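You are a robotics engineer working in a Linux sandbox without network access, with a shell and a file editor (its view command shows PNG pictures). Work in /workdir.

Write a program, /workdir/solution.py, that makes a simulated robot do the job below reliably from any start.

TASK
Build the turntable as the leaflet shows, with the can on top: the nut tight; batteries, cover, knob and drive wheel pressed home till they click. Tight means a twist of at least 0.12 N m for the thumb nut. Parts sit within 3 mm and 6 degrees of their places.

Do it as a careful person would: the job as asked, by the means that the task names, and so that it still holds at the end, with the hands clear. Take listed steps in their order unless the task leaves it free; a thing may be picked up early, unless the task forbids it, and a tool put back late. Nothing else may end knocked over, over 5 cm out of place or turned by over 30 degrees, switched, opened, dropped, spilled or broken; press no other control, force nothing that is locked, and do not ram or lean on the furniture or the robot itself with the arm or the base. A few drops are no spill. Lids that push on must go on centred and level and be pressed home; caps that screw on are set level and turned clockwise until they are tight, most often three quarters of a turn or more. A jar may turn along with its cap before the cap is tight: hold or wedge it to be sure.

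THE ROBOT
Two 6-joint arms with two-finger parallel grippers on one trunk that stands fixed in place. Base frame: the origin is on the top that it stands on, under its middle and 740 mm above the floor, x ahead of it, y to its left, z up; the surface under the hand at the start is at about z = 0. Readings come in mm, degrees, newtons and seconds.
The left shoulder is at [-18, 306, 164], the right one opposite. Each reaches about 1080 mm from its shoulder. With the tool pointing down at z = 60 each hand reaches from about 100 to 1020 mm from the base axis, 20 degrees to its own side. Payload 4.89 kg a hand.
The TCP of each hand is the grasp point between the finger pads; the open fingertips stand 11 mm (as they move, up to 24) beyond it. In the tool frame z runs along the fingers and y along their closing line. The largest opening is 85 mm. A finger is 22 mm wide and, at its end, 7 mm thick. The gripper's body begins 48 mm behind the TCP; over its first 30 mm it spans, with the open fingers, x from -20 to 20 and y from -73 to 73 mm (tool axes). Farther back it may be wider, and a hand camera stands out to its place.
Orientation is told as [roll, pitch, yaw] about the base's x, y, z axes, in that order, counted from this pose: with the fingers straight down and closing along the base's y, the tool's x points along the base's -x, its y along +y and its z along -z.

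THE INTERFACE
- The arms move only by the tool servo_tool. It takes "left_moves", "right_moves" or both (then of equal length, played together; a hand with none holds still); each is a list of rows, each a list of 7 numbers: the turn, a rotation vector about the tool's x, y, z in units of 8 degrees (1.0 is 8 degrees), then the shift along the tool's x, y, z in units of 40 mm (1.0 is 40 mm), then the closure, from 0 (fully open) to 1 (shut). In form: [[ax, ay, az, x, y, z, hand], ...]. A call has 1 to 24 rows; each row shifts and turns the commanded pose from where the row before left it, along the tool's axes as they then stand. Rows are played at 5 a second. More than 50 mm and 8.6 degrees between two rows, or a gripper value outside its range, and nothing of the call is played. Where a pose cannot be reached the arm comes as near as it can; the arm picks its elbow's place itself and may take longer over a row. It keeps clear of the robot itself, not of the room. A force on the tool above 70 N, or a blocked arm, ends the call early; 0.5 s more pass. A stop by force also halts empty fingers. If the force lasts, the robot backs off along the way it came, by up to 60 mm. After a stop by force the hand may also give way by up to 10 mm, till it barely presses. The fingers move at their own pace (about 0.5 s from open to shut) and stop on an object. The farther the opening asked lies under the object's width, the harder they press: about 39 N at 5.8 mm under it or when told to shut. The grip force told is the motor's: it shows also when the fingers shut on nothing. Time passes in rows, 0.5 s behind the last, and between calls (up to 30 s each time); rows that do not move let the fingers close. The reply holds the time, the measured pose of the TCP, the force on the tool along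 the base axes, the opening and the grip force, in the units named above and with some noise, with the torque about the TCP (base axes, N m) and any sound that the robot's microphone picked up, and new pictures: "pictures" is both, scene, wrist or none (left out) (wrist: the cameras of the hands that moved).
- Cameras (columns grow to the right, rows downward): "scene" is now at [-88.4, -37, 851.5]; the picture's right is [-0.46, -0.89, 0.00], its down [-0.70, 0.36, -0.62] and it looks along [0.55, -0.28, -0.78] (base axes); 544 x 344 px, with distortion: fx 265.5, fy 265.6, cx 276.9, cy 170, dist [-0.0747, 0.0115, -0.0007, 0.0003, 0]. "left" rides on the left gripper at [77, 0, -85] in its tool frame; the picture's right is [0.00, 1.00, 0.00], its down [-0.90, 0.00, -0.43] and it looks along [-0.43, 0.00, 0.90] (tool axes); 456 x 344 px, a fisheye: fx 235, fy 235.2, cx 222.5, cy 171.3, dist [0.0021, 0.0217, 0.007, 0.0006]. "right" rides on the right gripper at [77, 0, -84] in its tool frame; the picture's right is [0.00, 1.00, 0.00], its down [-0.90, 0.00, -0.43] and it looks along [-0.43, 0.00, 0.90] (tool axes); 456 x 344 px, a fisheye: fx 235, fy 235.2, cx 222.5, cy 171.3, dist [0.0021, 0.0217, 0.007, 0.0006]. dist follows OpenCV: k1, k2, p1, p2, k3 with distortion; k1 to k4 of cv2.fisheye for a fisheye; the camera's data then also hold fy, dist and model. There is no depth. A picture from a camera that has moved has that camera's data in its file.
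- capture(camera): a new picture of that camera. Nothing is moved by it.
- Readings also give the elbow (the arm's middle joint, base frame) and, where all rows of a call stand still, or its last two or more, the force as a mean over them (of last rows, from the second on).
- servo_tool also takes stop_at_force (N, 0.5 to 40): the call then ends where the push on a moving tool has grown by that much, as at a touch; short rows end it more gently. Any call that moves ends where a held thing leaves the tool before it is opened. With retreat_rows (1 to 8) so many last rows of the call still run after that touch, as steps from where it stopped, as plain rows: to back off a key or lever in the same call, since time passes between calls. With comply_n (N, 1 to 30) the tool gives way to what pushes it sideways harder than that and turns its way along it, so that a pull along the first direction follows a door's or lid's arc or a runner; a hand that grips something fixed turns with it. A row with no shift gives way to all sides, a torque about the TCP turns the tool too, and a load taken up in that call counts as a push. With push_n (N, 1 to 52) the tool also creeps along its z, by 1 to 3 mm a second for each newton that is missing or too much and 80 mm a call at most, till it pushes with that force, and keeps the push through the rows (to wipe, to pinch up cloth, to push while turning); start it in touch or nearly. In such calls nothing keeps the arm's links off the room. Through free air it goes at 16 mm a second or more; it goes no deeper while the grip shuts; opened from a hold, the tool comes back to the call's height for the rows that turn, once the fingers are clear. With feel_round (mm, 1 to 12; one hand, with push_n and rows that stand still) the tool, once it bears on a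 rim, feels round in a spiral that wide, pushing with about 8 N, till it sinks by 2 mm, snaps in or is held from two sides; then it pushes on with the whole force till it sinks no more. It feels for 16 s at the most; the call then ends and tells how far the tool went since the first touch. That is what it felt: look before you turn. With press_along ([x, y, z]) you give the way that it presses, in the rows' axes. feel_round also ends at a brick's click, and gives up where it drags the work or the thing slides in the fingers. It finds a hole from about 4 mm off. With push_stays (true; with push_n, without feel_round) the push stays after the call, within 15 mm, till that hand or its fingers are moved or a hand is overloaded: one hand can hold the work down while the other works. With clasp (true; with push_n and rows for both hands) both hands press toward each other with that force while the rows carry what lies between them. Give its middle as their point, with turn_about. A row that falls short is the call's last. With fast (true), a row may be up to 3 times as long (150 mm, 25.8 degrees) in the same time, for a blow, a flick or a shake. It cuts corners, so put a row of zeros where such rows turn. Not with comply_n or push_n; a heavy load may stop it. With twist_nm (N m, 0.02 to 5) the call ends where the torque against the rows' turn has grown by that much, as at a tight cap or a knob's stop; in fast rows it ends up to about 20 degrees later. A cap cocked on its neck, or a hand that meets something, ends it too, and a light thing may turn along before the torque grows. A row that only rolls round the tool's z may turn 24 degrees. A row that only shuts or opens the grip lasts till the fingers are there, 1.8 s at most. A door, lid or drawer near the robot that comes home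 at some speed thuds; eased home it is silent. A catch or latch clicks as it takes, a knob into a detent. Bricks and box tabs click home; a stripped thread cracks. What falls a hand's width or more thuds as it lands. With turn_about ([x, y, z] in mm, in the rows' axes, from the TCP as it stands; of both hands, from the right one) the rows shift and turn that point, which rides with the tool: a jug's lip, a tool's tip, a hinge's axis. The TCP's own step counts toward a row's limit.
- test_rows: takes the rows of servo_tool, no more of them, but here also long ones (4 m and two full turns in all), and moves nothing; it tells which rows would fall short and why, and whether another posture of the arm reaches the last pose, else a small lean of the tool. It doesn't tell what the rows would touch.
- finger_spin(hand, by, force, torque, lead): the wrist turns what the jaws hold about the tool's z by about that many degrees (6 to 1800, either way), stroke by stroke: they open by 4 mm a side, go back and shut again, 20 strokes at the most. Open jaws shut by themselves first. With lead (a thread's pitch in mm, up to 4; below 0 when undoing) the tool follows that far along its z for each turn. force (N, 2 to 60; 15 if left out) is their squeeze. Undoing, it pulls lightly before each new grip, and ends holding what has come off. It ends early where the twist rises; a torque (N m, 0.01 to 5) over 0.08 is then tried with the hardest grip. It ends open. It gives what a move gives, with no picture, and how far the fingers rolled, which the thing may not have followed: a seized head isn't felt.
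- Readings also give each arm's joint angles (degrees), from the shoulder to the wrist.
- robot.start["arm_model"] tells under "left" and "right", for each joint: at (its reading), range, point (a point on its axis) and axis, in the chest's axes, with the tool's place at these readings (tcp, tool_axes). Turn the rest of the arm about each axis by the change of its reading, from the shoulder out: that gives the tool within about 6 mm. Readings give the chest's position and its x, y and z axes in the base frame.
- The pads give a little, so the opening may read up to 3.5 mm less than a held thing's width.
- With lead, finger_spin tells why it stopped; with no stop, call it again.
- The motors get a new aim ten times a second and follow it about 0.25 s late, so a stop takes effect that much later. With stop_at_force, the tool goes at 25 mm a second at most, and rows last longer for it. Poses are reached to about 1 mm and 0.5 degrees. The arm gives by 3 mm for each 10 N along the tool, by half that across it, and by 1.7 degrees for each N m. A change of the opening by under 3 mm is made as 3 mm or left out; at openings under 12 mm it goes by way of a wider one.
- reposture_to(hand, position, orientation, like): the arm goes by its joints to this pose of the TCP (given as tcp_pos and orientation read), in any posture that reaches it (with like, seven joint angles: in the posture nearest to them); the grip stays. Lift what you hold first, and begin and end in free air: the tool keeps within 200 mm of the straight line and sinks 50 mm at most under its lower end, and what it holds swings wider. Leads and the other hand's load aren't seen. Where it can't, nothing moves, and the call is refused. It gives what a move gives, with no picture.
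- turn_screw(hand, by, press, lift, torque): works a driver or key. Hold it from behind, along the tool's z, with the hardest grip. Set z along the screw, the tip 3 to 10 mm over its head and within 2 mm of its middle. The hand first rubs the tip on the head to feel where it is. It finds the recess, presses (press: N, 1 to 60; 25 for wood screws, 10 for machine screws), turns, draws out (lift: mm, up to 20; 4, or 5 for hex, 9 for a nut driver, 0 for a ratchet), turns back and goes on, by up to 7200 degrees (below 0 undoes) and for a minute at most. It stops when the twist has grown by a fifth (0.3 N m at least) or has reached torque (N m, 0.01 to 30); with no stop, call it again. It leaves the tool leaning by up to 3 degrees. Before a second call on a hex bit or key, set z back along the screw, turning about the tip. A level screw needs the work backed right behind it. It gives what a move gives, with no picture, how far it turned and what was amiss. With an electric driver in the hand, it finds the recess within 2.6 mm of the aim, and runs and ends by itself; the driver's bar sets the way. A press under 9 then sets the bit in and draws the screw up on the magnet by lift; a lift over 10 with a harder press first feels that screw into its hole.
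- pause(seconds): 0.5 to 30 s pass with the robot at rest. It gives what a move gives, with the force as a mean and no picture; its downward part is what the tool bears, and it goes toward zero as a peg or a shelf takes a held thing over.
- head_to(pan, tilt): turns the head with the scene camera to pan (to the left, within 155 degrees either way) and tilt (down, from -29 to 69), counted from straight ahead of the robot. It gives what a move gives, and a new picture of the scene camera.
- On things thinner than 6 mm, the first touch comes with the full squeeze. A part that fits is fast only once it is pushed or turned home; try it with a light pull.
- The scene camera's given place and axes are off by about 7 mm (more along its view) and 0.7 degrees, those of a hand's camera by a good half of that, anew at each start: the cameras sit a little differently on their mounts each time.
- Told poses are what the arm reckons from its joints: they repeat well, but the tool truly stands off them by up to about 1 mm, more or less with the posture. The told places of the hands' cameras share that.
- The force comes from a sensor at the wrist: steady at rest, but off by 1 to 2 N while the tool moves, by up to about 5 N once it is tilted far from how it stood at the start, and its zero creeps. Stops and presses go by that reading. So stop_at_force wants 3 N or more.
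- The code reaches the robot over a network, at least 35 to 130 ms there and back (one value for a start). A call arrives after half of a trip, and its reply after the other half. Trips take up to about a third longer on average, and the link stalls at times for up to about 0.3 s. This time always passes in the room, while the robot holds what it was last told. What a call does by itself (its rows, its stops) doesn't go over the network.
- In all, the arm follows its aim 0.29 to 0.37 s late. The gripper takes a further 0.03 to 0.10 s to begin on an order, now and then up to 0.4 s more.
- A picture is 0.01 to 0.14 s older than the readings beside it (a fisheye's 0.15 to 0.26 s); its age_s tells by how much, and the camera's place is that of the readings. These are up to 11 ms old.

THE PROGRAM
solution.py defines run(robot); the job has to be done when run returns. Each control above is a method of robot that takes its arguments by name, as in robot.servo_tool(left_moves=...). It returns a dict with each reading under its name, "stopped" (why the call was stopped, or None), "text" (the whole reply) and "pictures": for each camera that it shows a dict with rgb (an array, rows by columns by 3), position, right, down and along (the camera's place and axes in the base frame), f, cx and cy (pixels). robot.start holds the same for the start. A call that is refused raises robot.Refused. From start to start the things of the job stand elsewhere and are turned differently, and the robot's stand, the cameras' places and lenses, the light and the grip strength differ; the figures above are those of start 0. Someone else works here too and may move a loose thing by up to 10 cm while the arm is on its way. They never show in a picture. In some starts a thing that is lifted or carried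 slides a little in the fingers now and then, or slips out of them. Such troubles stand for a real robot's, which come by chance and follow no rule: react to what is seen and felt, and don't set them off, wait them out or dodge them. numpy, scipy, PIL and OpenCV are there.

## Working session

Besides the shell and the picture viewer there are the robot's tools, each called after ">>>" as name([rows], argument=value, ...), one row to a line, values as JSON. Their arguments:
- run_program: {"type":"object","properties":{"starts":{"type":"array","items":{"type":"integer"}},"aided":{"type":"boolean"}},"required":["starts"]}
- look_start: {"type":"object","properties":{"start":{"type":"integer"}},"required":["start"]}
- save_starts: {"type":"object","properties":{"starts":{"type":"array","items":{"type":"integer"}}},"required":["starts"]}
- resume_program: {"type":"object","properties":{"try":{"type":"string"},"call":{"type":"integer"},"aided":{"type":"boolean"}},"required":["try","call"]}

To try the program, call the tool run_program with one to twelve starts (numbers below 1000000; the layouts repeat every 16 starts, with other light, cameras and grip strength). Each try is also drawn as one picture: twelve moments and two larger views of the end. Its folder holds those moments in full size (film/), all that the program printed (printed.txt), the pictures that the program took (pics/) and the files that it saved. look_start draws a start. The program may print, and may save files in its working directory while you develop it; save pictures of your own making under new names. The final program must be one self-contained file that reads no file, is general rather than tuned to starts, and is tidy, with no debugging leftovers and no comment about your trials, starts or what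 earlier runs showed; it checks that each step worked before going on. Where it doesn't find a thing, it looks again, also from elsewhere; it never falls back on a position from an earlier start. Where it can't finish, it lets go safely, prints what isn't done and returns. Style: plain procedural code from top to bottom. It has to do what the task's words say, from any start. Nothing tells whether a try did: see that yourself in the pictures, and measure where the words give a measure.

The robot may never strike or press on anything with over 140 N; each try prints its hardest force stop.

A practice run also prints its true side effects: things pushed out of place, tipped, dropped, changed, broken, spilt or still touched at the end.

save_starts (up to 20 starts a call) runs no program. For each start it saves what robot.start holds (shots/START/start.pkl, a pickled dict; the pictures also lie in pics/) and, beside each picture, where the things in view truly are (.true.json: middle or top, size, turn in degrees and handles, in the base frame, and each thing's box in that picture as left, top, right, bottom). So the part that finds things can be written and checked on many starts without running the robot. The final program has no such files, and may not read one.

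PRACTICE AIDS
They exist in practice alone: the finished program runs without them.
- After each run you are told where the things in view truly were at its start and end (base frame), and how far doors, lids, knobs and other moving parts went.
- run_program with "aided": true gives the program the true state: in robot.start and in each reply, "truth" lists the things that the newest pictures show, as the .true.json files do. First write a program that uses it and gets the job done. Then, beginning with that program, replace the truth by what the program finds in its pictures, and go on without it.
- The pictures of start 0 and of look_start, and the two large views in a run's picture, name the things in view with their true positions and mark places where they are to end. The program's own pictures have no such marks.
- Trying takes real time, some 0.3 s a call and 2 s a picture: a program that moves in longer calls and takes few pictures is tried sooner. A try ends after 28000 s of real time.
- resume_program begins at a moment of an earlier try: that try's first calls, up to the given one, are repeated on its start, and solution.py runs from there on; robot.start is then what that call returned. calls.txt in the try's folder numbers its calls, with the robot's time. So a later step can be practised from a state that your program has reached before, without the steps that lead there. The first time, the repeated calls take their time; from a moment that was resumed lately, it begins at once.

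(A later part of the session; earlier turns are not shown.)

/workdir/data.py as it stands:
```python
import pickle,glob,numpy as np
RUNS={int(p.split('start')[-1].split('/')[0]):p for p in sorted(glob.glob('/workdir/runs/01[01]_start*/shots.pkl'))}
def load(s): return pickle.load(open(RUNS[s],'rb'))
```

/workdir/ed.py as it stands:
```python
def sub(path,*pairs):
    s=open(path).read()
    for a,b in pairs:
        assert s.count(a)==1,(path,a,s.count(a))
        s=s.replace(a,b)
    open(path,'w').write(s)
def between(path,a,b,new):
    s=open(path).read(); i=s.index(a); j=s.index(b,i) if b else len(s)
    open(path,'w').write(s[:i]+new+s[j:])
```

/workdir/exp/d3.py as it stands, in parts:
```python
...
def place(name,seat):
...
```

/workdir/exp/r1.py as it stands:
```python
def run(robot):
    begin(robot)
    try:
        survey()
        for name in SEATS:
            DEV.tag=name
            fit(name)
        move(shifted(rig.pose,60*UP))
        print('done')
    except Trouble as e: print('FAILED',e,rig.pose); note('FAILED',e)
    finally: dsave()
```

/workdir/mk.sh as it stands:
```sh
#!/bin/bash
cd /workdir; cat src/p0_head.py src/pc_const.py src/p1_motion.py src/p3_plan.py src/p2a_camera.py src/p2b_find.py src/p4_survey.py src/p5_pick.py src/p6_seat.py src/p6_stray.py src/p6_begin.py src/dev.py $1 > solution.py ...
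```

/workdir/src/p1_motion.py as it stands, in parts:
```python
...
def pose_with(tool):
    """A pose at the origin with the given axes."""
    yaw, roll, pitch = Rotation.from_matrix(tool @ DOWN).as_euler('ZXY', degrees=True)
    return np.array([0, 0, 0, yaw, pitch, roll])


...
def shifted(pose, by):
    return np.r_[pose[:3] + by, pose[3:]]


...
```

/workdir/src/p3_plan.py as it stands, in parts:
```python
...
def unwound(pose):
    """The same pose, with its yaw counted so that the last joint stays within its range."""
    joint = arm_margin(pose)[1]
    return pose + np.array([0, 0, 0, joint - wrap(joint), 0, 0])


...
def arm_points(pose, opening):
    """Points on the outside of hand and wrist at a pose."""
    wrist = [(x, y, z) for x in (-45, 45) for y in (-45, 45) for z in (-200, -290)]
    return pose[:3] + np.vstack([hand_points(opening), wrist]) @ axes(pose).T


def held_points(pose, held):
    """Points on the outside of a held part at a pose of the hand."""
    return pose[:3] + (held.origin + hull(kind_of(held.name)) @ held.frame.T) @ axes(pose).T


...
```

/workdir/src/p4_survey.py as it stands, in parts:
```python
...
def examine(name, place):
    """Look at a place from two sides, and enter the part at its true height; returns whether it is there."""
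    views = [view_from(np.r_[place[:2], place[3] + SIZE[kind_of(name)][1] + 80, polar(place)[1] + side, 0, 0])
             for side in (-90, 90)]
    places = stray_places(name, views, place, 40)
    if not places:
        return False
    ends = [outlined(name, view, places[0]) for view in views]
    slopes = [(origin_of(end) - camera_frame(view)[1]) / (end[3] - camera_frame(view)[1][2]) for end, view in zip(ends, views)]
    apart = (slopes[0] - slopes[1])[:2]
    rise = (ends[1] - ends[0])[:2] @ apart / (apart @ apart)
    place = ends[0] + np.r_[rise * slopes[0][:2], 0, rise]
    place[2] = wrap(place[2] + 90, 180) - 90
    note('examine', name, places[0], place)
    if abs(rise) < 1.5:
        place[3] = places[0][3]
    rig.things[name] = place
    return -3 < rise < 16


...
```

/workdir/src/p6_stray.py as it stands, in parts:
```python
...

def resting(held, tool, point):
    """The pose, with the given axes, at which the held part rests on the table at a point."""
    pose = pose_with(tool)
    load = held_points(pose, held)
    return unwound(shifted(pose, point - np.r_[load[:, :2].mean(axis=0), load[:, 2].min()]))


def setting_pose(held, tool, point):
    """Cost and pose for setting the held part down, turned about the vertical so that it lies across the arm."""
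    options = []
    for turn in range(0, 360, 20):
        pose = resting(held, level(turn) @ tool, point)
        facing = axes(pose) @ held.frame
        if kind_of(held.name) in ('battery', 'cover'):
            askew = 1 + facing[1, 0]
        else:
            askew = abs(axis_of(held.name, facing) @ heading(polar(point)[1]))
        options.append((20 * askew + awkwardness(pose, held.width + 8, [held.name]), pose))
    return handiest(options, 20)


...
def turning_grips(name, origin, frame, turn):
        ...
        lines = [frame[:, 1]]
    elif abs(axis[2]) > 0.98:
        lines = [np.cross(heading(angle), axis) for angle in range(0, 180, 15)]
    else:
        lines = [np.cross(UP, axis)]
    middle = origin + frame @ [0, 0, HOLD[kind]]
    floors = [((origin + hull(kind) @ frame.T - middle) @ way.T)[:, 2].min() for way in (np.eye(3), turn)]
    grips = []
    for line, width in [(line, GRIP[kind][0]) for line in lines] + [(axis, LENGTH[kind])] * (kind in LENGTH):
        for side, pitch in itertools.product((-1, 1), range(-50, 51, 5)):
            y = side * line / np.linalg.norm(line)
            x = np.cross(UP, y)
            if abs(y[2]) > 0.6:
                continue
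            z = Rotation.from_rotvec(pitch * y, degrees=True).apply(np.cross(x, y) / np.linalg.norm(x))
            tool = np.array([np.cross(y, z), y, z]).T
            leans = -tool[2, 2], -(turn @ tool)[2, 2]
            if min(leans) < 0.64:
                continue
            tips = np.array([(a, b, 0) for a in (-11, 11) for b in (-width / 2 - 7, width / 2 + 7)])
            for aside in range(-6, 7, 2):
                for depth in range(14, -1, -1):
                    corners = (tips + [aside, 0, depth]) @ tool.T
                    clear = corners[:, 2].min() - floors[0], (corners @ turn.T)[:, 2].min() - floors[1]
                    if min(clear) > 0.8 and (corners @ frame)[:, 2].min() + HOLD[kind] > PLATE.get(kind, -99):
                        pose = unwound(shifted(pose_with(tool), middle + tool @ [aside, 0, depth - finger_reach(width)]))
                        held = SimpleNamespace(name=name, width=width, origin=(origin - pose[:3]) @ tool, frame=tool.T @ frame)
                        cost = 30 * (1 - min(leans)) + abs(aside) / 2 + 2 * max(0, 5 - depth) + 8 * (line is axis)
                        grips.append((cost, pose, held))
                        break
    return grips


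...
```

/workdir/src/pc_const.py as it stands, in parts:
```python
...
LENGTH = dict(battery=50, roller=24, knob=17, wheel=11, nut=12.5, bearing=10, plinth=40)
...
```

```bash
cd /workdir; cat lib.py t14.py sh2.py ed.py; cat exp/d5.py; ls runs | tail -30; ls runs/019_start6
```

```text
# offline access to the program's parts
import glob
for _f in ['p0_head','pc_const','p1_motion','p2a_camera','p2b_find','p3_plan','p4_survey','p5_pick','p6_seat','p6_stray']:
    try: _src=open('/workdir/src/%s.py'%_f).read()
    except FileNotFoundError: continue
    exec(compile(_src,'/workdir/src/%s.py'%_f,'exec'))
def note(*a): print(*a)
from data import RUNS,load
import pickle,time
TN={'turntable base':'base','speed knob':'knob','drive wheel':'wheel','thumb nut':'nut','ball bearing':'bearing','motor':'motor','plinth':'plinth','display can':'can','platter':'platter','battery cover':'cover','battery':'battery','roller':'roller','turntable leaflet':'leaflet','parts board':'tray'}
def reset():
    rig.mount=np.zeros(6); rig.table=None; rig.things={}; rig.fitted=[]; rig.held=None; rig.strays=set(); rig.shoulder=np.array([60,-420,164.])
def views_of(d): return [view_of(s['pic'],s['pose'],s['opening']) for s in d]
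def truths(d):
    T={}
    for s in d:
        for t in s['truth'] or []:
            if t['name'] in TN:
                L=T.setdefault(TN[t['name']],[]); p=[*t['centre'][:2],t['yaw']]
                if p not in L: L.append(p)
    return {k:np.array(v) for k,v in T.items()}
def bgr(view,g=110): return np.ascontiguousarray(np.clip(view.rgb*g,0,255).astype(np.uint8)[:,:,::-1])
def montage(ims,cols,path='/workdir/v/a.png'):
    ims=list(ims)
    while len(ims)%cols: ims.append(ims[0]*0)
    cv2.imwrite(path,np.vstack([np.hstack(ims[i:i+cols]) for i in range(0,len(ims),cols)]))
np.set_printoptions(precision=2,suppress=True,linewidth=200)
from lib import *
import lib
reset()
d=pickle.load(open('runs/019_start0/shots.pkl','rb'))
rig.mount=d[20]['mount']; rig.things=dict(d[11]['things']); rig.views=views_of(d[:5])
class R:
    def test_rows(self,**k): return dict(text='every row is in reach')
rig.robot=R(); rig.opening=40; rig.pose=np.array([300,-700,200,0,0,0.])
for f in ('move','travel','seize','set_down'): setattr(lib,f,lambda *a,**k: None)
for name in ['knob','wheel','nut','bearing','motor','plinth','can']:
    o,f=origin_of(rig.things[name]),level(0)
    for tl in ([90],[180],None,None):
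        t=time.time()
        try: o,f=set_right(name,o,f,tl); print(name,o,f[:,2],round(time.time()-t,1))
        except Trouble as e: print(e,time.time()-t); break
for name in ['cover','platter','battery 1','roller 1']:
    o,f=set_right(name,origin_of(rig.things[name]),level(rig.things[name][2])); print(name,o,f[:,0],f[:,2])
import pickle,sys,cv2,numpy as np
# sh2.py pkl out scale cols tags/indices...
d=pickle.load(open(sys.argv[1],'rb')); sc=float(sys.argv[3]); cols=int(sys.argv[4])
ims=[]
for n in sys.argv[5:]:
    S=[(int(n),d[int(n)])] if n.lstrip('-').isdigit() else [(i,s) for i,s in enumerate(d) if s['tag'].startswith(n) or s['tag'].endswith(n)]
    for i,s in S:
        im=np.ascontiguousarray(s['pic']['rgb'][:,:,::-1])
        im=cv2.resize(im,None,fx=sc,fy=sc,interpolation=cv2.INTER_CUBIC)
        cv2.putText(im,'%d %s'%(i,s['tag']),(5,20),0,0.6,(0,255,255),2); ims.append(im)
while len(ims)%cols: ims.append(ims[0]*0)
cv2.imwrite(sys.argv[2],np.vstack([np.hstack(ims[i:i+cols]) for i in range(0,len(ims),cols)]))
def sub(path,*pairs):
    s=open(path).read()
    for a,b in pairs:
        assert s.count(a)==1,(path,a,s.count(a))
        s=s.replace(a,b)
    open(path,'w').write(s)
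def between(path,a,b,new):
    s=open(path).read(); i=s.index(a); j=s.index(b,i) if b else len(s)
    open(path,'w').write(s[:i]+new+s[j:])
def run(robot):
    begin(robot)
    rig.things['base']=np.array([283.4,-513.8,-79.5])
    move(shifted(rig.pose,(310-rig.pose[2])*UP))
    travel(unwound(np.array([323.,-451,120,10,0,0])))
    name='roller 4'; seat=seat_of(name)
    for turn,sg in ((0,1),(180,-1)):
      for pitch in (10,15,20,25,30,35):
        for roll in (0,10):
            p=unwound(grip_pose(name,seat,seat[2]+turn,sg*pitch,sg*roll))
            poses=column(p,20,150)
            way=list(swing_between(column(rig.pose,0,poses[0][2])[0],poses[0]))
            way=way[::-max(1,len(way)//8)][::-1]+poses[1:]
            inward=-4*heading(polar(poses[-1])[1])
            way+=[shifted(poses[-1],inward-3*UP),shifted(poses[-2],inward)]
            t=robot.test_rows(right_moves=rows_through(way))['text']
            note(turn,sg*pitch,sg*roll,len(way),[round(arm_margin(w)[0]) for w in way],t[:420].replace('\n',' '))
002_start1
003_start0
004_start0
005_start0
006_start0
007_start0
008_start0
009_start0
010_start14
010_start6
011_start1
011_start2
011_start3
011_start4
011_start5
011_start7
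011_start8
011_start9
012_start3
013_start3
014_start3
015_start3
016_start3
017_start3
018_start3
019_start0
019_start10
019_start14
019_start6
020_start6
calls.txt
film
film.png
log.txt
pics
printed.txt
shots.pkl
solution.py
```

View /workdir/start0/pics/000_scene.png

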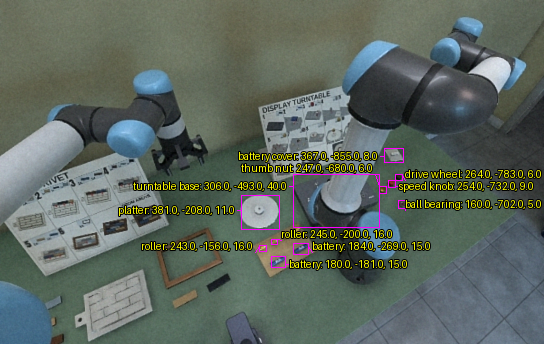

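```bash
cd /workdir; python - <<'E'
from ed import *
sub('src/p6_stray.py',("[(axis, LENGTH[kind])] * (kind in LENGTH)","[(axis, LENGTH.get(kind))] * (kind in LENGTH)"))
sub('src/p4_survey.py',("""    if abs(rise) < 1.5:
        place[3] = places[0][3]
""","""    if abs(rise) < 3.5:
        place[3] = places[0][3]
"""))
E
./mk.sh exp/r1.py; wc solution.py
```

```text
 1340  8069 62290 solution.py
```

>>> run_program(starts=[6,11,12,13])

```text
start 6: the program ran to its end; ended at 1071 s after 809 calls; force stops 0; side effects: none; picture: runs/021_start6/film.png
truly, at the start (base frame, mm): turntable base middle [283.0, -513.0, 40.0], turned -80.0 degrees; motor middle [63.0, -604.0, 21.0], turned -170.0 degrees; roller middle [262.0, -126.0, 16.0], turned -88.0 degrees; roller middle [264.0, -170.0, 16.0], turned -88.0 degrees; roller middle [265.0, -214.0, 16.0], turned -88.0 degrees; roller middle [266.0, -258.0, 16.0], turned -88.0 degrees; ball bearing middle [83.0, -708.0, 5.0], turned -156.0 degrees; platter middle [382.0, -212.0, 11.0], turned 177.0 degrees; plinth middle [322.0, -765.0, 20.0], turned 160.0 degrees; display can middle [354.0, -879.0, 64.0], turned -80.0 degrees; battery middle [199.0, -150.0, 15.0], turned -88.0 degrees; battery middle [201.0, -238.0, 15.0], turned -88.0 degrees; battery cover middle [244.0, -870.0, 8.0], turned -92.0 degrees; speed knob middle [124.0, -627.0, 9.0], turned -163.0 degrees; drive wheel middle [257.0, -701.0, 6.0], turned -179.0 degrees; thumb nut middle [199.0, -703.0, 6.0], turned -173.0 degrees
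truly, at the end (base frame, mm): turntable base middle [283.0, -514.0, 40.0], turned -80.0 degrees; roller middle [282.0, -509.0, 41.0], turned -80.0 degrees; roller middle [264.0, -412.0, 41.0], turned 101.0 degrees; roller middle [323.0, -451.0, 41.0], turned -170.0 degrees; roller middle [224.0, -469.0, 41.0], turned -170.0 degrees; ball bearing middle [274.0, -460.0, 44.0], turned -55.0 degrees; platter middle [382.0, -212.0, 11.0], turned 177.0 degrees; plinth middle [349.0, -707.0, 20.0], turned 163.0 degrees; display can middle [354.0, -879.0, 64.0], turned -80.0 degrees; battery middle [349.0, -592.0, 21.0], turned -80.0 degrees; battery middle [324.0, -596.0, 21.0], turned -80.0 degrees; battery cover middle [337.0, -594.0, 38.0], turned -80.0 degrees; speed knob middle [252.0, -609.0, 43.0], turned 176.0 degrees; drive wheel middle [340.0, -509.0, 52.0], turned -169.0 degrees; thumb nut middle [199.0, -703.0, 6.0], turned -173.0 degrees; turntable leaflet middle [518.0, -587.0, 133.0], turned -94.0 degrees
Trouble: the cover slipped out.
Trouble: the roller 1 slipped out.
Trouble: the roller 2 does not go into its seat.
Trouble: the arm fell short of its aim.
Trouble: the bearing is not where it was.
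Trouble: the bearing is not where it was.
Trouble: the bearing is not where it was.
Trouble: the bearing is not where it was.
FAILED the bearing could not be fitted [ 277.4 -460.9   81.7    0.     5.     0. ]

start 11: the program ran to its end; ended at 957 s after 545 calls; force stops 0; side effects: none; picture: runs/021_start11/film.png
truly, at the start (base frame, mm): turntable base middle [325.0, -467.0, 40.0], turned -93.0 degrees; motor middle [177.0, -645.0, 21.0], turned 171.0 degrees; roller middle [274.0, -111.0, 16.0], turned -81.0 degrees; roller middle [282.0, -155.0, 16.0], turned -81.0 degrees; roller middle [289.0, -198.0, 16.0], turned -81.0 degrees; roller middle [296.0, -241.0, 16.0], turned -81.0 degrees; ball bearing middle [165.0, -693.0, 5.0], turned 157.0 degrees; platter middle [459.0, -174.0, 11.0], turned 146.0 degrees; plinth middle [400.0, -689.0, 20.0], turned -146.0 degrees; display can middle [460.0, -772.0, 64.0], turned -111.0 degrees; battery middle [215.0, -143.0, 15.0], turned -81.0 degrees; battery middle [229.0, -230.0, 15.0], turned -81.0 degrees; battery cover middle [341.0, -806.0, 8.0], turned -97.0 degrees; speed knob middle [243.0, -688.0, 9.0], turned -158.0 degrees; drive wheel middle [269.0, -785.0, 6.0], turned 157.0 degrees; thumb nut middle [325.0, -649.0, 6.0], turned -157.0 degrees
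truly, at the end (base frame, mm): turntable base middle [325.0, -466.0, 40.0], turned -92.0 degrees; roller middle [325.0, -461.0, 41.0], turned 88.0 degrees; roller middle [329.0, -361.0, 41.0], turned 87.0 degrees; roller middle [377.0, -413.0, 41.0], turned 178.0 degrees; roller middle [277.0, -409.0, 41.0], turned 178.0 degrees; platter middle [327.0, -411.0, 60.0], turned 99.0 degrees; plinth middle [327.0, -411.0, 77.0], turned -163.0 degrees; display can middle [327.0, -411.0, 154.0], turned -92.0 degrees; battery middle [372.0, -556.0, 21.0], turned -92.0 degrees; battery middle [346.0, -555.0, 21.0], turned -92.0 degrees; battery cover middle [359.0, -556.0, 38.0], turned -92.0 degrees; speed knob middle [273.0, -552.0, 43.0], turned -145.0 degrees; drive wheel middle [381.0, -474.0, 52.0], turned -160.0 degrees; thumb nut middle [327.0, -411.0, 78.0], turned -110.0 degrees; trivet leaflet middle [562.0, 334.0, 133.0], turned -88.0 degrees; trivet base middle [273.0, 337.0, 9.0], turned -88.0 degrees
Trouble: the can slipped out.
done

start 12: the program ran to its end; ended at 649 s after 527 calls; force stops 0; side effects: none; picture: runs/021_start12/film.png
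truly, at the start (base frame, mm): turntable base middle [327.0, -493.0, 40.0], turned -98.0 degrees; motor middle [178.0, -679.0, 21.0], turned 152.0 degrees; roller middle [255.0, -138.0, 16.0], turned -99.0 degrees; roller middle [248.0, -181.0, 16.0], turned -99.0 degrees; roller middle [242.0, -225.0, 16.0], turned -99.0 degrees; roller middle [235.0, -268.0, 16.0], turned -99.0 degrees; ball bearing middle [110.0, -780.0, 5.0], turned -156.0 degrees; platter middle [416.0, -236.0, 11.0], turned -173.0 degrees; plinth middle [390.0, -741.0, 20.0], turned 154.0 degrees; display can middle [392.0, -850.0, 64.0], turned -104.0 degrees; battery middle [188.0, -149.0, 15.0], turned -99.0 degrees; battery middle [175.0, -236.0, 15.0], turned -99.0 degrees; battery cover middle [268.0, -877.0, 8.0], turned -91.0 degrees; speed knob middle [278.0, -680.0, 9.0], turned -161.0 degrees; drive wheel middle [114.0, -723.0, 6.0], turned 152.0 degrees; thumb nut middle [330.0, -676.0, 6.0], turned -178.0 degrees
truly, at the end (base frame, mm): turntable base middle [327.0, -493.0, 40.0], turned -98.0 degrees; motor middle [382.0, -506.0, 35.0], turned -155.0 degrees; roller middle [341.0, -389.0, 41.0], turned 82.0 degrees; roller middle [328.0, -488.0, 41.0], turned 82.0 degrees; roller middle [384.0, -445.0, 41.0], turned 173.0 degrees; roller middle [285.0, -432.0, 41.0], turned 172.0 degrees; ball bearing middle [110.0, -780.0, 5.0], turned -156.0 degrees; platter middle [416.0, -236.0, 11.0], turned -173.0 degrees; display can middle [392.0, -850.0, 64.0], turned -104.0 degrees; battery middle [365.0, -587.0, 21.0], turned -98.0 degrees; battery middle [340.0, -584.0, 21.0], turned -98.0 degrees; battery cover middle [353.0, -585.0, 38.0], turned -98.0 degrees; speed knob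 middle [268.0, -574.0, 43.0], turned 157.0 degrees; drive wheel middle [382.0, -506.0, 52.0], turned -143.0 degrees; thumb nut middle [330.0, -676.0, 6.0], turned -178.0 degrees; parts board middle [211.0, -198.0, 5.0], turned -99.0 degrees
Trouble: the roller 4 is not home.
Trouble: no way was found to reach the roller 4 and its seat.
Trouble: no way was found to reach the roller 4 and its seat.
Trouble: no way was found to reach the roller 4 and its seat.
Trouble: no way was found to reach the roller 4 and its seat.
FAILED the roller 4 could not be fitted [ 284. -432.  128.   87.   -0.    0.]

start 13: the program ran to its end; ended at 938 s after 573 calls; force stops 0; side effects: none; picture: runs/021_start13/film.png
truly, at the start (base frame, mm): turntable base middle [356.0, -498.0, 40.0], turned -97.0 degrees; motor middle [164.0, -655.0, 21.0], turned 180.0 degrees; roller middle [267.0, -171.0, 16.0], turned -111.0 degrees; roller middle [251.0, -212.0, 16.0], turned -111.0 degrees; roller middle [236.0, -253.0, 16.0], turned -111.0 degrees; roller middle [220.0, -294.0, 16.0], turned -111.0 degrees; ball bearing middle [162.0, -747.0, 5.0], turned -141.0 degrees; platter middle [386.0, -251.0, 11.0], turned 180.0 degrees; plinth middle [424.0, -716.0, 20.0], turned -169.0 degrees; display can middle [440.0, -822.0, 64.0], turned -92.0 degrees; battery middle [199.0, -169.0, 15.0], turned -111.0 degrees; battery middle [168.0, -251.0, 15.0], turned -111.0 degrees; battery cover middle [318.0, -854.0, 8.0], turned -76.0 degrees; speed knob middle [285.0, -771.0, 9.0], turned 165.0 degrees; drive wheel middle [231.0, -693.0, 6.0], turned -164.0 degrees; thumb nut middle [295.0, -686.0, 6.0], turned 167.0 degrees
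truly, at the end (base frame, mm): turntable base middle [429.0, -480.0, 40.0], turned -98.0 degrees; roller middle [430.0, -475.0, 41.0], turned 84.0 degrees; roller middle [443.0, -376.0, 41.0], turned 83.0 degrees; roller middle [387.0, -419.0, 41.0], turned 172.0 degrees; roller middle [487.0, -432.0, 41.0], turned 172.0 degrees; platter middle [437.0, -426.0, 60.0], turned 157.0 degrees; plinth middle [436.0, -426.0, 77.0], turned -147.0 degrees; display can middle [437.0, -426.0, 154.0], turned -54.0 degrees; battery middle [468.0, -574.0, 21.0], turned -98.0 degrees; battery middle [443.0, -570.0, 21.0], turned -98.0 degrees; battery cover middle [455.0, -572.0, 38.0], turned -98.0 degrees; speed knob middle [370.0, -561.0, 43.0], turned -172.0 degrees; drive wheel middle [485.0, -492.0, 52.0], turned -111.0 degrees; turntable leaflet middle [642.0, -458.0, 133.0], turned -88.0 degrees; trivet leaflet middle [596.0, 302.0, 133.0], turned -90.0 degrees; trivet base middle [307.0, 316.0, 9.0], turned -90.0 degrees
done
```

```bash
cd /workdir; cut -c1-230 runs/021_start6/log.txt | grep -v "base 0\.\|base 1\.0" | tail -150
```

```text
[21] grip knob 23.6 31.9 [ 0.  -0.1 -0.1 -0.1  0.1  0.1] [ 0.1 -0.1  0.9]
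[21] carry 11 [19.9 19.8 19.8 23.8 37.5 41.8 41.9 53.9 53.9 53.9 62.8] 32.16837241522683
[22] slide 0.39 [0.  0.  0.8]
[22]   sunk [ 0.3 -0.1  7.5] [-0.4  2.3  7.1]
[22]   sunk [0.1 0.7 7.9] [-1.   1.8  6.6]
[22]   sunk [-0.3  0.2  1. ] [-0.3  0.9  6.6]
[22] top knob 1.4
[22] SOUND {'heard': 'snap'}
[22] pressed knob 0.4 21.5 True
[23] in seat knob [0.97] [-0.3 -0.5] 0.0
[23] plan cover (array([ 242. , -872. ,   31.9,  -90. ,    0. ,    0. ]), array([ 337. , -593.3,   61.9,  -79.7,    0. ,    0. ]))
[24] sight cover [ 2.   1.8 -1.8  0. ]
[25] sight cover [ 0.5 -0.4  0.8  0. ]
[25] grip cover 12.0 33.1 [ 0.3  0.4 -0.2  0.2  0.2  0. ] [0.3 0.3 0.7]
[25] carry 23 [26.3 50.1 50.1 50.1 50.1 50.1 50.1 50.1 50.1 42.1 42.1 52. ] 100.77503576373624
[25] STOPPED stopped in row 7 (right hand): the held thing left the tool; the commanded pose is now the measured one
[25] TROUBLE the cover slipped out [ 287.5 -808.3   81.4  -88.5   -0.3   -0.2]
[31] survey again ['cover', 'plinth'] {'cover': array([ 270., -836.,  -90.,    0.]), 'plinth': array([ 346., -708.,    0.,    0.])}
[33] examine cover [ 270. -836.  -90.    0.] [ 270.4 -834.8  -90.     0.2]
[33] plan cover (array([ 270.4, -834.8,   31.9,  -90. ,    0. ,    0. ]), array([ 336.6, -594.2,   61.9,  -79.9,    0. ,    0. ]))
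[34] sight cover [0.1 0.  0.5 0. ]
[35] sight cover [ 0.2 -0.2 -0.3  0. ]
[35] grip cover 12.0 20.4 [-0.5 -0.   0.9 -0.3  0.1  0.1] [0.2 0.4 0.8]
[35] carry 20 [25.2 20.1 50.1 50.1 50.1 50.1 50.1 50.1 50.1 42.1] 101.91089354334025
[36] slide 0.38 [ 0.   0.  -0.5]
[36]   sunk [0.7 0.1 1. ] [-0.7  0.9  6.2]
[36] top cover 1.5
[36] SOUND {'heard': 'snap'}
[36] pressed cover 0.3 26.7 True
[37] in seat cover [0.92] [0.2 0.1] 0.44999999999998863
[37] plan motor (array([  64.9, -609.5,   43.8,  -75. ,   10. ,    0. ]), array([ 342.4, -511.3,   57.8,  -50. ,   10. ,    0. ]))
[38] sight motor [-1.8  0.7  0.   0. ]
[39] sight motor [0.  0.4 0.  0. ]
[39] grip motor 24.3 31.2 [-0.8 -0.7  0.5 -0.   0.   0.1] [0.6 0.  0.5]
[39] carry 26 [25. 25. 25. 25. 25. 25. 42. 42. 42. 42. 55. 55. 55.] 13.139931870628601
[40] slide 0.38 [0. 0. 0.]
[40]   sunk [ 0.1  1.  -0.3] [-1.3  0.7  7.9]
[40] top motor 0.1
[40] pressed motor -0.2 10.7 False
[41] in seat motor [0.94] [0.4 0.4] 0.0
[41] plan wheel (array([ 258. , -702. ,   26.1,  -60. ,    0. ,    0. ]), array([ 339.6, -508.7,   72.6,  -49.8,    0. ,    0. ]))
[42] sight wheel [-0.9  0.2  0.   0. ]
[43] sight wheel [0.  0.1 0.  0. ]
[43] grip wheel 23.6 32.4 [ 0.1 -0.3  0.3  0.   0.  -0.1] [0.  0.4 0.6]
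[43] carry 17 [26.7 42.  42.  47.5 56.  56.  56.  56.  56.  56.  56.  56.  62.5 65.  65.  65.  72.5] 80.75651910731679
[44] slide 0.51 [0.  0.  0.6]
[44]   sunk [-0.7  0.5  1.2] [-0.2  0.5  6. ]
[44] top wheel 1.8
[44] SOUND {'heard': 'snap'}
[44] pressed wheel 0.1 15.7 True
[45] in seat wheel [0.93] [0.4 0.4] 0.0
[45] plan roller 1 (array([ 264. , -126. ,   36.9,   75. ,    0. ,    0. ]), array([ 282.8, -509.2,   61.9,  -79.9,    0. ,    0. ]))
[46] sight roller 1 [-1.7 -0.6 16.9  0. ]
[47] sight roller 1 [-0.   0.3 -1.9  0. ]
[47] grip roller 1 16.0 20.8 [0.2 0.1 0.5 0.  0.  0.1] [-0.5  0.5  0.8]
[47] STOPPED stopped in row 3 (right hand): the held thing left the tool; the commanded pose is now the measured one
[47] TROUBLE the roller 1 slipped out [ 262.4 -126.2   57.9   90.    -0.1    0. ]
[53] survey again ['roller 1'] {'roller 1': array([ 352.,  -78., -165.,   16.])}
[55] examine roller 1 [354. -78. -75.   8.] [351.1 -75.7 -92.7   9.5]
[55] plan roller 1 (array([351.1, -75.7,  28.9,  87.3,   0. ,   0. ]), array([ 282.9, -509.6,   61.9,  -79.7,    0. ,    0. ]))
[56] sight roller 1 [ 1.1 -0.3 -1.8  0. ]
[57] sight roller 1 [0.  0.8 8.  0. ]
[57] grip roller 1 16.0 20.7 [ 0.4  0.2 -0.7  0.2 -0.   0.3] [0.1 0.4 0.5]
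[57] carry 33 [28.7 39.4 39.4 39.4 39.4 35.8 27.4 49.4 62.4 62.4 71.3] 27.030060352403382
[58] slide 0.32 [0.  0.  0.8]
[58]   sunk [ 0.4  0.4 11.2] [-0.6  1.8  6.2]
[58]   sunk [-0.3  0.6 11.5] [-1.3  1.6  6.3]
[58]   sunk [-1.5 -0.   0.2] [-0.9  1.7  6.3]
[59] in seat roller 1 [0.97] [-0.8  1.9] -2.549999999999997
[59] plan roller 2 (array([ 264. , -170. ,   36.9,   75. ,    0. ,    0. ]), array([ 269. , -410.5,   61.6,  -79.9,    0. ,  -10. ]))
[60] sight roller 2 [-0.6 -0.3 16.8  0. ]
[61] sight roller 2 [ 0.2 -0.2 -0.5  0. ]
[61] grip roller 2 16.0 33.2 [-0.1  0.1 -1.   0.1  0.3 -0.2] [-0.7  0.3  0.5]
[61] carry 23 [41.4 41.4 41.4 41.4 41.4 38.8 27.3 44.5 49.2 62.1 62.1 67.7] 30.81511193589398
[62] slide 0.31 [0.  0.  1.7]
[62]   sunk [ 0.5 -0.1 12.9] [-2.3  0.9  5.9]
[62]   sunk [ 0.   1.1 13.4] [-1.8  0.3  6.6]
[62]   sunk [-0.6  0.  12.9] [-2.2  0.8  5.8]
[62]   sunk [ 0.1 -0.1 12.9] [-1.9  1.3  9. ]
[62]   sunk [ 1.  -0.  12.8] [ 0.  -1.1  7.9]
[62]   sunk [ 1.1  0.2 13.1] [-2.3  0.9  5.9]
[62]   sunk [ 0.7  1.  13.6] [-1.6  0.7  5.9]
[62]   sunk [-2.1  0.3  3.4] [-1.7 -0.9  8.3]
[62]   sunk [-1.6  0.4  3.2] [-2.8  1.2  8.8]
[62]   sunk [-1.6  0.3  3.4] [-2.1  1.   6. ]
[62]   sunk [-1.4  0.   3.4] [-1.4  0.6  5.1]
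[62]   sunk [-0.8 -0.1  3.5] [-1.9  1.4  5.2]
[62]   sunk [-1.6 -0.4  3.7] [-2.3  0.6  5.7]
[62] TROUBLE the roller 2 does not go into its seat [ 268.  -409.    64.9  -79.6    0.1  -10. ]
[62] carry 31 [62.6 62.4 50.2 36.7 36.7 41.4 41.4 41.4 27.4 27.4 27.4] 36.564168846530606
[62]   sunk [-360.7    1.6  -24.9] [-2.3  1.3  5.8]
[68] survey again ['roller 2'] {'roller 2': array([208., -62., -15.,  16.])}
[70] examine roller 2 [206. -56. -15.   8.] [208.1 -58.2 -16.7   8.7]
[70] plan roller 2 (array([208.1, -58.2,  28.9, -16.7,   0. ,   0. ]), array([ 268.5, -411.3,   61.6,  -79.7,    0. ,  -10. ]))
[71] sight roller 2 [ 0.3  0.  -1.   0. ]
[72] sight roller 2 [-0.   0.   1.2  0. ]
[72] grip roller 2 16.0 32.5 [ 1.5  0.7  1.6 -0.1 -0.1  0. ] [0.6 1.  6. ]
[72] carry 31 [27.4 27.4 27.4 41.4 41.3 41.3 30.1 39.2 52.7 62.1 67.7] 28.283916117873417
[73] slide 0.33 [0.  0.  0.2]
[73]   sunk [-0.8  0.2  0.6] [-2.1  1.1  7.2]
[74] in seat roller 2 [0.97] [-1.3  1.5] -1.3499999999999943
[74] plan roller 3 (array([ 266. , -214. ,   36.9,   75. ,    0. ,    0. ]), array([ 323.3, -452. ,   61.9,   10.4,    0. ,    0. ]))
[75] sight roller 3 [-1.3 -0.8 16.5  0. ]
[76] sight roller 3 [ 0.3  0.3 -0.8  0. ]
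[76] grip roller 3 16.0 32.4 [ 0.2  0.3 -0.2 -0.  -0.1  0.2] [-0.3  0.3  0.4]
[76] carry 19 [41.4 41.4 41.4 41.4 41.4 41.4 31.3 27.4 30.1 45.3 49.4 49.4 49.4 49.4 52.3 62.4 62.4 62.4 68. ] 38.96847081849205
[77] slide 0.34 [0. 0. 1.]
[77]   sunk [-0.3  0.2 11. ] [-1.3  1.   6.4]
[77]   sunk [-0.3  1.1 10.9] [-1.2  0.9  6.4]
[77]   sunk [-0.2 -0.5 -0.4] [-1.3  0.4  6.5]
[78] in seat roller 3 [0.95] [-0.9 -0.3] 0.15000000000000568
[78] plan roller 4 (array([ 269.4, -252.8,   37.7,   75. ,   15. ,    0. ]), array([ 229.7, -468.2,   62.7,   10.3,   15. ,    0. ]))
[79] sight roller 4 [-2.7 -0.6 16.7  0. ]
[80] sight roller 4 [0.6 0.8 5.1 0. ]
[80] grip roller 4 16.0 32.7 [ 0.2 -0.3 -0.3 -0.2 -0.2 -0.1] [-1.4  0.7  1. ]
[80] carry 21 [35.7 26.8 41.8 46.8 52.1 65.8 65.8 63.  61.8 66.8 67.4] 25.493762654769597
[81] slide 0.32 [0.  0.  1.8]
[81]   sunk [-0.9 -0.7  1.7] [-1.3  1.9  6.7]
[82] in seat roller 4 [0.98] [0.6 0. ] 0.15000000000000568
[82] plan bearing (array([  84. , -708. ,   26.1, -105. ,    0. ,    0. ]), array([ 273.8, -461. ,   64.8,   -4.9,    0. ,    0. ]))
[83] sight bearing [-1.1 -0.2  0.   0. ]
[84] sight bearing [0. 0. 0. 0.]
[84] grip bearing 23.6 31.4 [-0.1 -0.3  0.3 -0.1 -0.1 -0.1] [0.2 0.  0.2]
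[84] carry 25 [19.8 17.5 17.5 23.5 39.5 58.5 58.5 58.5 58.5 71.5 86.5 92.5 97.7] 25.707268021188213
[85] slide 0.62 [ 0.   0.  -0.1]
[85]   sunk [ 0.2  0.2 31.9] [-1.4  1.4  6.6]
[85] top bearing 32.6
[85] pressed bearing 0.1 38.9 False
[85] TROUBLE the arm fell short of its aim [ 273.1 -459.9  156.7   -4.5    0.2    0. ]
[91] survey again ['bearing'] {'bearing': None}
[97] examine bearing [ 272. -460.    0.   32.] [ 273.7 -460.7 -180.    38.3]
[97] plan bearing (array([ 275.5, -460.7,   65.1,    0. ,    5. ,    0. ]), array([ 275.9, -461.4,   65.5,   -4.8,    5. ,    0. ]))
[98] sight bearing [ 0.4 -0.1  0.   0. ]
[99] TROUBLE the bearing is not where it was [ 277.4 -460.7   82.6    0.     5.     0. ]
[105] survey again ['bearing'] {'bearing': None}
[107] examine bearing [ 276. -462.    0.   32.] [ 273.7 -460.7 -180.    38.7]
[107] plan bearing (array([ 275.5, -460.7,   65.5,    0. ,    5. ,    0. ]), array([ 275.9, -461.3,   65.5,   -4.7,    5. ,    0. ]))
[108] sight bearing [ 0.1 -0.1  0.   0. ]
[109] TROUBLE the bearing is not where it was [ 277.1 -460.8   83.     0.     5.    -0. ]
[115] survey again ['bearing'] {'bearing': None}
[117] examine bearing [ 270. -470.    0.   32.] [ 274.  -460.7 -180.    38.2]
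[117] plan bearing (array([ 275.8, -460.7,   65. ,   -0. ,    5. ,    0. ]), array([ 275.9, -461.5,   65.5,   -4.8,    5. ,    0. ]))
[118] sight bearing [ 0.1 -0.1  0.   0. ]
[119] TROUBLE the bearing is not where it was [ 277.5 -460.8   82.5   -0.     5.     0. ]
[125] survey again ['bearing'] {'bearing': None}
[127] examine bearing [ 276. -450.    0.   32.] [ 271.2 -459.8 -180.    37.5]
[127] plan bearing (array([ 273. , -459.8,   64.3,    0. ,    5. ,    0. ]), array([ 275.7, -461.2,   65.5,   -4.8,    5. ,    0. ]))
[128] sight bearing [ 3.  -1.1  0.   0. ]
[129] TROUBLE the bearing is not where it was [ 277.4 -460.9   81.7    0.     5.     0. ]
[129] FAILED the bearing could not be fitted
```

```bash
cd /workdir; cut -c1-230 runs/021_start12/log.txt | tail -42; grep -n -B8 -A25 TROUBLE runs/021_start11/log.txt | cut -c1-200
```

```text
[43] plan roller 3 (array([ 242. , -224. ,   36.9,   75. ,    0. ,    0. ]), array([ 383.4, -445.5,   61.9,   -8. ,    0. ,    0. ]))
[44] sight roller 3 [-0.9 -0.9  7.1  0. ]
[45] sight roller 3 [0.2 0.8 3.  0. ]
[45] grip roller 3 16.0 36.7 [ 0.3  0.3 -1.6 -0.1 -0.1  0.2] [0.7 0.  0.4]
[45] carry 20 [37.5 27.4 27.4 27.4 27.4 46.7 63.7 66.4 66.4 62.4] 29.331408888676066
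[46] slide 0.32 [ 0.   0.  -0.4]
[46] base 1.0 [3.7 6.  1.3]
[46]   sunk [ 0.6  0.3 -0. ] [-1.5  0.8  8.6]
[47] base 1.0 [-0.9 -1.   1.3]
[47] in seat roller 3 [0.96] [ 0.9 -0.6] 22.200000000000003
[47] plan roller 4 (array([ 234.9, -264.5,   37.6,   75. ,   10. ,    0. ]), array([ 288. , -431.7,   62.6,   -7.7,   10. ,    0. ]))
[48] sight roller 4 [-0.2  0.1  0.8  0. ]
[49] sight roller 4 [ 0.6 -0.3  5.4  0. ]
[49] grip roller 4 16.0 37.0 [ 0.4  0.5 -0.5 -0.2  0.   0.2] [ 0.8 -0.1 -0.3]
[49] carry 14 [36.  27.  27.  36.6 49.  49.  49.  49.  49.  51.2 62.  62.  62.  67.6] 33.12505339445164
[50] slide 0.34 [ 0.   0.  -1.3]
[50] base 1.0 [-0.3 -2.5 -1.1]
[50]   sunk [ 0.1  0.7 -1.3] [-1.2  0.2  6.4]
[51] base 0.92 [-0.5 -3.7 -1.9]
[51] in seat roller 4 [0.96] [2.6 0.4] -75.0
[51] TROUBLE the roller 4 is not home [ 288.9 -432.7  102.2   -7.9   10.    -0. ]
[52] base 1.0 [ 2.4 -1.6  1.5]
[57] survey again ['roller 4'] {'roller 4': None}
[59] examine roller 4 [ 286. -430. -165.   40.] [ 285.1 -431.6   -4.7   41.2]
[59] plan roller 4 None
[59] TROUBLE no way was found to reach the roller 4 and its seat [ 284.  -432.   128.1   86.9   -0.     0. ]
[60] base 0.97 [-0.5  0.5  1.3]
[65] survey again ['roller 4'] {'roller 4': None}
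[67] examine roller 4 [ 286. -430.  -15.   40.] [ 285.  -431.5   -5.8   41.3]
[67] plan roller 4 None
[67] TROUBLE no way was found to reach the roller 4 and its seat [ 284.  -432.   128.    86.9    0.     0. ]
[68] base 0.96 [-1.9 -2.6  0.1]
[73] survey again ['roller 4'] {'roller 4': None}
[75] examine roller 4 [ 286. -430.  -15.   40.] [ 285.2 -431.9   -4.5   41.5]
[75] plan roller 4 None
[75] TROUBLE no way was found to reach the roller 4 and its seat [ 284.1 -432.   128.    86.9    0.     0. ]
[76] base 0.97 [-0.3 -0.  -0.1]
[81] survey again ['roller 4'] {'roller 4': None}
[83] examine roller 4 [ 286. -430. -165.   40.] [ 284.8 -431.7   -4.2   41.6]
[83] plan roller 4 None
[83] TROUBLE no way was found to reach the roller 4 and its seat [ 284. -432.  128.   87.   -0.    0.]
[83] FAILED the roller 4 could not be fitted
165-[67] base 1.0 [ 0.5  1.4 -0.3]
166-[67] in seat plinth [0.93] [0.3 0.8] 0.0
167-[67] plan can (array([ 456. , -772. ,   93.8,  -60. ,    0. ,    0. ]), array([ 327.7, -411.6,  183.8,  -32.2,    0. ,    0. ]))
168-[68] sight can [ 4.6 -0.3  0.   0. ]
169-[69] sight can [ 0.  -0.3  0.   0. ]
170-[69] grip can 44.9 29.3 [ 0.  -0.2  1.   0.1  0.   0. ] [-0.7  1.2  0.7]
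171-[69] carry 30 [ 20.   20.   20.   20.   26.8  56.   67.5  81.  107.  107. ] 107.10480577723584
172-[69] STOPPED stopped in row 16 (right hand): the held thing left the tool; the commanded pose is now the measured one
173:[69] TROUBLE the can slipped out [ 433.  -547.5  151.6  -45.5    0.1    0. ]
174-[70] base 1.0 [-4.  -6.1 -0.1]
175-[75] survey again ['can'] {'can': array([ 452., -604.,    0.,    0.])}
176-[77] examine can [ 456. -602.    0.    0.] [ 455.2 -603.3 -180.     0. ]
177-[77] plan can (array([ 455.2, -603.3,   93.8,  -45. ,    0. ,    0. ]), array([ 327.3, -412.2,  183.8,  -32.2,    0. ,    0. ]))
178-[78] sight can [-0.   0.4  0.   0. ]
179-[79] sight can [0.1 0.  0.  0. ]
180-[79] grip can 44.9 29.8 [ 0.2 -0.3 -0.   0.  -0.  -0.2] [-1.2  1.9  1.3]
181-[79] carry 23 [ 20.1  20.1  20.1  20.1  20.1  30.   42.1  67.6  91.5 107.1 107.1 115. ] 106.05362022305019
182-[80] slide 0.3 [0.  0.  0.5]
183-[80] base 1.0 [1.6 6.5 0. ]
184-[80]   sunk [-0.7 -0.  -0.2] [-1.1  0.6  5.9]
185-[81] base 0.98 [-1.5 -0.  -0.3]
186-[81] in seat can [0.67] [0.3 0.4] 0.0
```

```bash
cd /workdir; sed -n 1,5p runs/021_start6/calls.txt | cut -c1-300; grep -n "" runs/021_start6/calls.txt | sed -n '600,680p' | cut -c1-170 | awk 'NR%4==0'; cat runs/020_start6/log.txt | cut -c1-520 | head -5; grep -rh "could not\|fell short\|as near" runs/*/printed.txt runs/*/log.txt | cut -c1-300 | sort | uniq -c | sort -rn | head
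```

```text
1 4.3 s servo_tool
2 5.4 s servo_tool
3 7.3 s servo_tool
4 7.4 s capture
5 9.8 s servo_tool
603:603 804.9 s servo_tool
607:607 806.9 s test_rows
611:611 807.4 s test_rows
615:615 813.5 s capture
619:619 819.9 s servo_tool
623:623 827.1 s capture
627:627 834.3 s servo_tool
631:631 839.6 s servo_tool
635:635 845.1 s servo_tool
639:639 849.6 s servo_tool
643:643 854.1 s servo_tool
647:647 858.6 s servo_tool
651:651 863.1 s servo_tool
655:655 867.6 s servo_tool
659:659 872.1 s servo_tool
663:663 876.5 s servo_tool
667:667 882.0 s servo_tool
671:671 889.4 s servo_tool
675:675 894.5 s servo_tool
679:679 899.7 s servo_tool
[0] 0 10 0 12 [90, 85, 79, 74, 68, 59, 51, 42, 14, 6, 1, 10] right hand would fall short: row 9, 10, 11, 12 (row 9: the arm would meet the robot's body; short by 53.0 mm and 0.0 degrees; no clear posture reaches the last pose from here; it does with the tool turned by [-12.0, 9.0, 2.0] degrees about the base axes)
[0] 0 10 10 12 [90, 87, 84, 79, 72, 65, 58, 52, 18, 19, 14, 14] right hand would fall short: row 9, 10, 11, 12 (row 9: the arm would meet the robot's body; short by 47.0 mm and 0.0 degrees; no clear posture reaches the last pose from here; it does with the tool turned by [-12.0, 8.0, 4.0] degrees about the base axes)
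[0] 0 15 0 11 [90, 87, 83, 80, 75, 68, 61, 26, 21, 16, 23] every row is in reach
[0] 0 15 10 11 [90, 89, 89, 85, 80, 75, 70, 33, 34, 30, 29] every row is in reach
[0] 0 20 0 10 [90, 90, 89, 88, 84, 78, 38, 33, 29, 34] every row is in reach
      1 [99] FAILED the roller 4 could not be fitted
      1 [85] TROUBLE the arm fell short of its aim [ 273.1 -459.9  156.7   -4.5    0.2    0. ]
      1 [83] FAILED the roller 4 could not be fitted
      1 [129] FAILED the bearing could not be fitted
      1 Trouble: the arm fell short of its aim.
      1 TROUBLE the arm fell short of its aim [ 327.7 -416.9  118.1  -30.4   -0.2    0. ]
      1 TROUBLE the arm fell short of its aim [ 326.9 -416.9  122.2  -30.3   -0.2    0.1]
      1 FAILED the roller 4 could not be fitted [205.8 -56.7  64.4  90.    0.    0. ]
      1 FAILED the roller 4 could not be fitted [ 284. -432.  128.   87.   -0.    0.]
      1 FAILED the bearing could not be fitted [ 277.4 -460.9   81.7    0.     5.     0. ]
```

```bash
cd /workdir; python - <<'E'
from ed import *
between('src/p6_stray.py','def resting(held','def setting_pose','''def resting(held, tool, point):
    """The pose, with the given axes, at which the held part or a fingertip rests on the table at a point."""
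    pose = pose_with(tool)
    load = held_points(pose, held)
    lowest = min(load[:, 2].min(), arm_points(pose, held.width)[:, 2].min())
    return unwound(shifted(pose, point - np.r_[load[:, :2].mean(axis=0), lowest]))


''')
sub('src/p6_stray.py',("for aside in range(-6, 7, 2):","for aside in range(-9, 10, 3):"),
("if min(clear) > 0.8 and","if clear[0] > 1 and clear[1] > -3 and"),
("cost = 30 * (1 - min(leans)) + abs(aside) / 2 + 2 * max(0, 5 - depth) + 8 * (line is axis)",
 "cost = 30 * (1 - min(leans)) + abs(aside) / 2 + 2 * max(0, 5 - depth) + 8 * (line is axis) - min(0, clear[1])"))
E
python t14.py
```

```text
set right knob 0 90 312
  grip 17.9 [ 254.   -742.96   26.23  -90.     40.      0.  ] [ 306.28 -733.96   23.61   50.    -50.     -0.  ] [-8.46 -0.   27.13] 24
knob [ 323.14 -713.87   12.65] [-0.64 -0.77  0.  ] 1.2
set right knob 90 180 16
  grip 25.7 [ 327.05 -709.21   27.24 -130.    -45.      0.  ] [ 308.63 -731.17   24.48 -130.     45.      0.  ] [ 6.01 -0.   14.61] 24
knob [ 318.  -720.    18.4] [ 0. -0. -1.] 0.1
set right knob 180 90 288
  grip 18.7 [ 312.41 -729.68   27.11 -120.     50.      0.  ] [ 305.2  -730.74   25.17   40.    -40.      0.  ] [ 0.51 -0.   14.16] 24
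knob [ 311.87 -725.14   13.99] [0.77 0.64 0.  ] 1.6
set right knob 90 0 18
set right knob 90 90 524
  grip 3.2 [ 314.03 -723.33   29.61 -140.     20.      0.  ] [ 314.03 -723.33   27.19 -140.     20.      0.  ] [-7.99 -0.   13.72] 24
knob [ 311.87 -725.14   11.57] [ 0.77  0.64 -0.  ] 1.2
set right wheel 0 90 120
  grip 20.9 [ 264.   -795.75   25.74  -90.     45.      0.  ] [ 302.75 -728.81   24.48   30.    -45.      0.  ] [-9.89 -0.   26.51] 24
wheel [ 325.04 -715.94   12.73] [-0.87 -0.5   0.  ] 1.3
set right wheel 90 180 12
no way was found to take the wheel as it lies 0.08727240562438965
set right nut 0 90 120
  grip 22.8 [ 246.   -691.01   25.5   -90.     45.      0.  ] [ 301.11 -729.75   24.45   30.    -45.      0.  ] [-10.24  -0.    25.82] 25
nut [ 323.2  -717.     13.44] [-0.87 -0.5   0.  ] 1.1
set right nut 90 180 16
no way was found to take the nut as it lies 0.057892560958862305
set right bearing 0 90 0
no way was found to take the bearing as it lies 0.6707451343536377
set right motor 0 90 984
  grip 14.4 [ 148.   -573.84   25.6   -90.     45.      0.  ] [ 314.88 -721.8    26.09   30.    -45.      0.  ] [-8.31 -0.   27.89] 25
motor [ 337.05 -709.     12.25] [-0.87 -0.5   0.  ] 1.5
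set right motor 90 180 32
no way was found to take the motor as it lies 0.11590170860290527
set right plinth 0 90 1512
  grip 10.8 [ 391.02 -746.98   24.21 -135.     45.      0.  ] [ 176.54 -792.83   31.58 -160.    -45.     15.  ] [-14.14   0.    20.1 ] 56
plinth [ 154.16 -802.13   27.51] [0.94 0.34 0.  ] 4.1
set right plinth 90 180 42
  grip 9.6 [ 169.   -796.73   31.73 -160.     45.     -0.  ] [ 178.04 -790.56   23.71  -20.    -45.     -0.  ] [-14.14   0.    -8.18] 56
plinth [ 182.  -792.    39.5] [-0. -0. -1.] 0.2
set right plinth 180 90 1512
  grip 8.8 [ 182.   -796.21   23.71  -90.     45.     -0.  ] [ 195.63 -789.6    31.86 -170.    -45.     -0.  ] [14.14 -0.   -8.18] 56
plinth [ 211.17 -786.86   27.64] [-0.98 -0.17  0.  ] 2.8
set right plinth 90 0 42
  grip 9.7 [ 187.33 -791.06   31.86 -170.     45.      0.  ] [ 186.15 -791.27   24.21 -170.    -45.      0.  ] [14.14  0.   20.1 ] 56
plinth [ 182. -792.    0.] [0. 0. 1.] 0.2
set right can 0 90 1464
  grip 8.8 [ 478.76 -824.78   85.52  -60.     45.     -0.  ] [ 180.1  -864.69   27.83   20.    -45.      0.  ] [-56.57   0.    64.38] 45
can [ 260.46 -835.44   22.31] [-0.94 -0.34 -0.  ] 2.4
set right can 90 180 42
  grip 10.3 [ 190.48 -860.91   27.83   20.     45.      0.  ] [ 182.96 -858.56   50.52 -100.    -45.      0.  ] [-56.57  -0.   -48.76] 45
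can [ 182. -864.  125.] [-0. -0. -1.] 0.1
set right can 180 90 1464
  grip 8.8 [ 182.   -869.52   50.52  -90.     45.      0.  ] [ 173.11 -865.57   28.     10.    -45.      0.  ] [ 56.57  -0.   -48.76] 45
can [  99.77 -878.5    22.48] [ 0.98  0.17 -0.  ] 2.3
set right can 90 0 42
  grip 10.1 [ 183.99 -863.65   28.     10.     45.      0.  ] [ 182.   -858.48   85.52  -90.    -45.      0.  ] [56.57 -0.   64.38] 45
can [ 182. -864.    0.] [-0. -0.  1.] 0.1
set right cover 0 0 1992
  grip 2.6 [ 366.   -856.     30.95 -105.      0.      0.  ] [ 174.   -808.     30.95  -85.      0.      0.  ] [ 0.    0.   30.95] 12
cover [ 174. -808.    0.] [ 0.09 -1.    0.  ] [0. 0. 1.]
set right platter 0 0 30240
  grip 0.0 [ 382.   -208.     32.83   15.      0.      0.  ] [ 158.   -840.     32.83  -85.      0.      0.  ] [ 0.    0.   32.83] 36
platter [ 158. -840.    0.] [-0.17 -0.98  0.  ] [0. 0. 1.]
set right battery 1 90 90 380
  grip 3.0 [ 180.   -180.26   35.14   90.      5.      0.  ] [ 181.41 -782.37   26.44 -250.      5.      0.  ] [-0.    0.   19.92] 14
battery 1 [ 182.  -784.     6.6] [ 0.34 -0.94  0.  ] [-0.  0.  1.]
set right roller 1 90 90 420
  grip 2.2 [ 246.   -200.     33.88   75.      0.      0.  ] [ 318.   -720.     25.28 -145.      0.      0.  ] [ 0.    0.   17.88] 16
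roller 1 [ 318.  -720.     7.4] [0.82 0.57 0.  ] [-0.  0.  1.]
```

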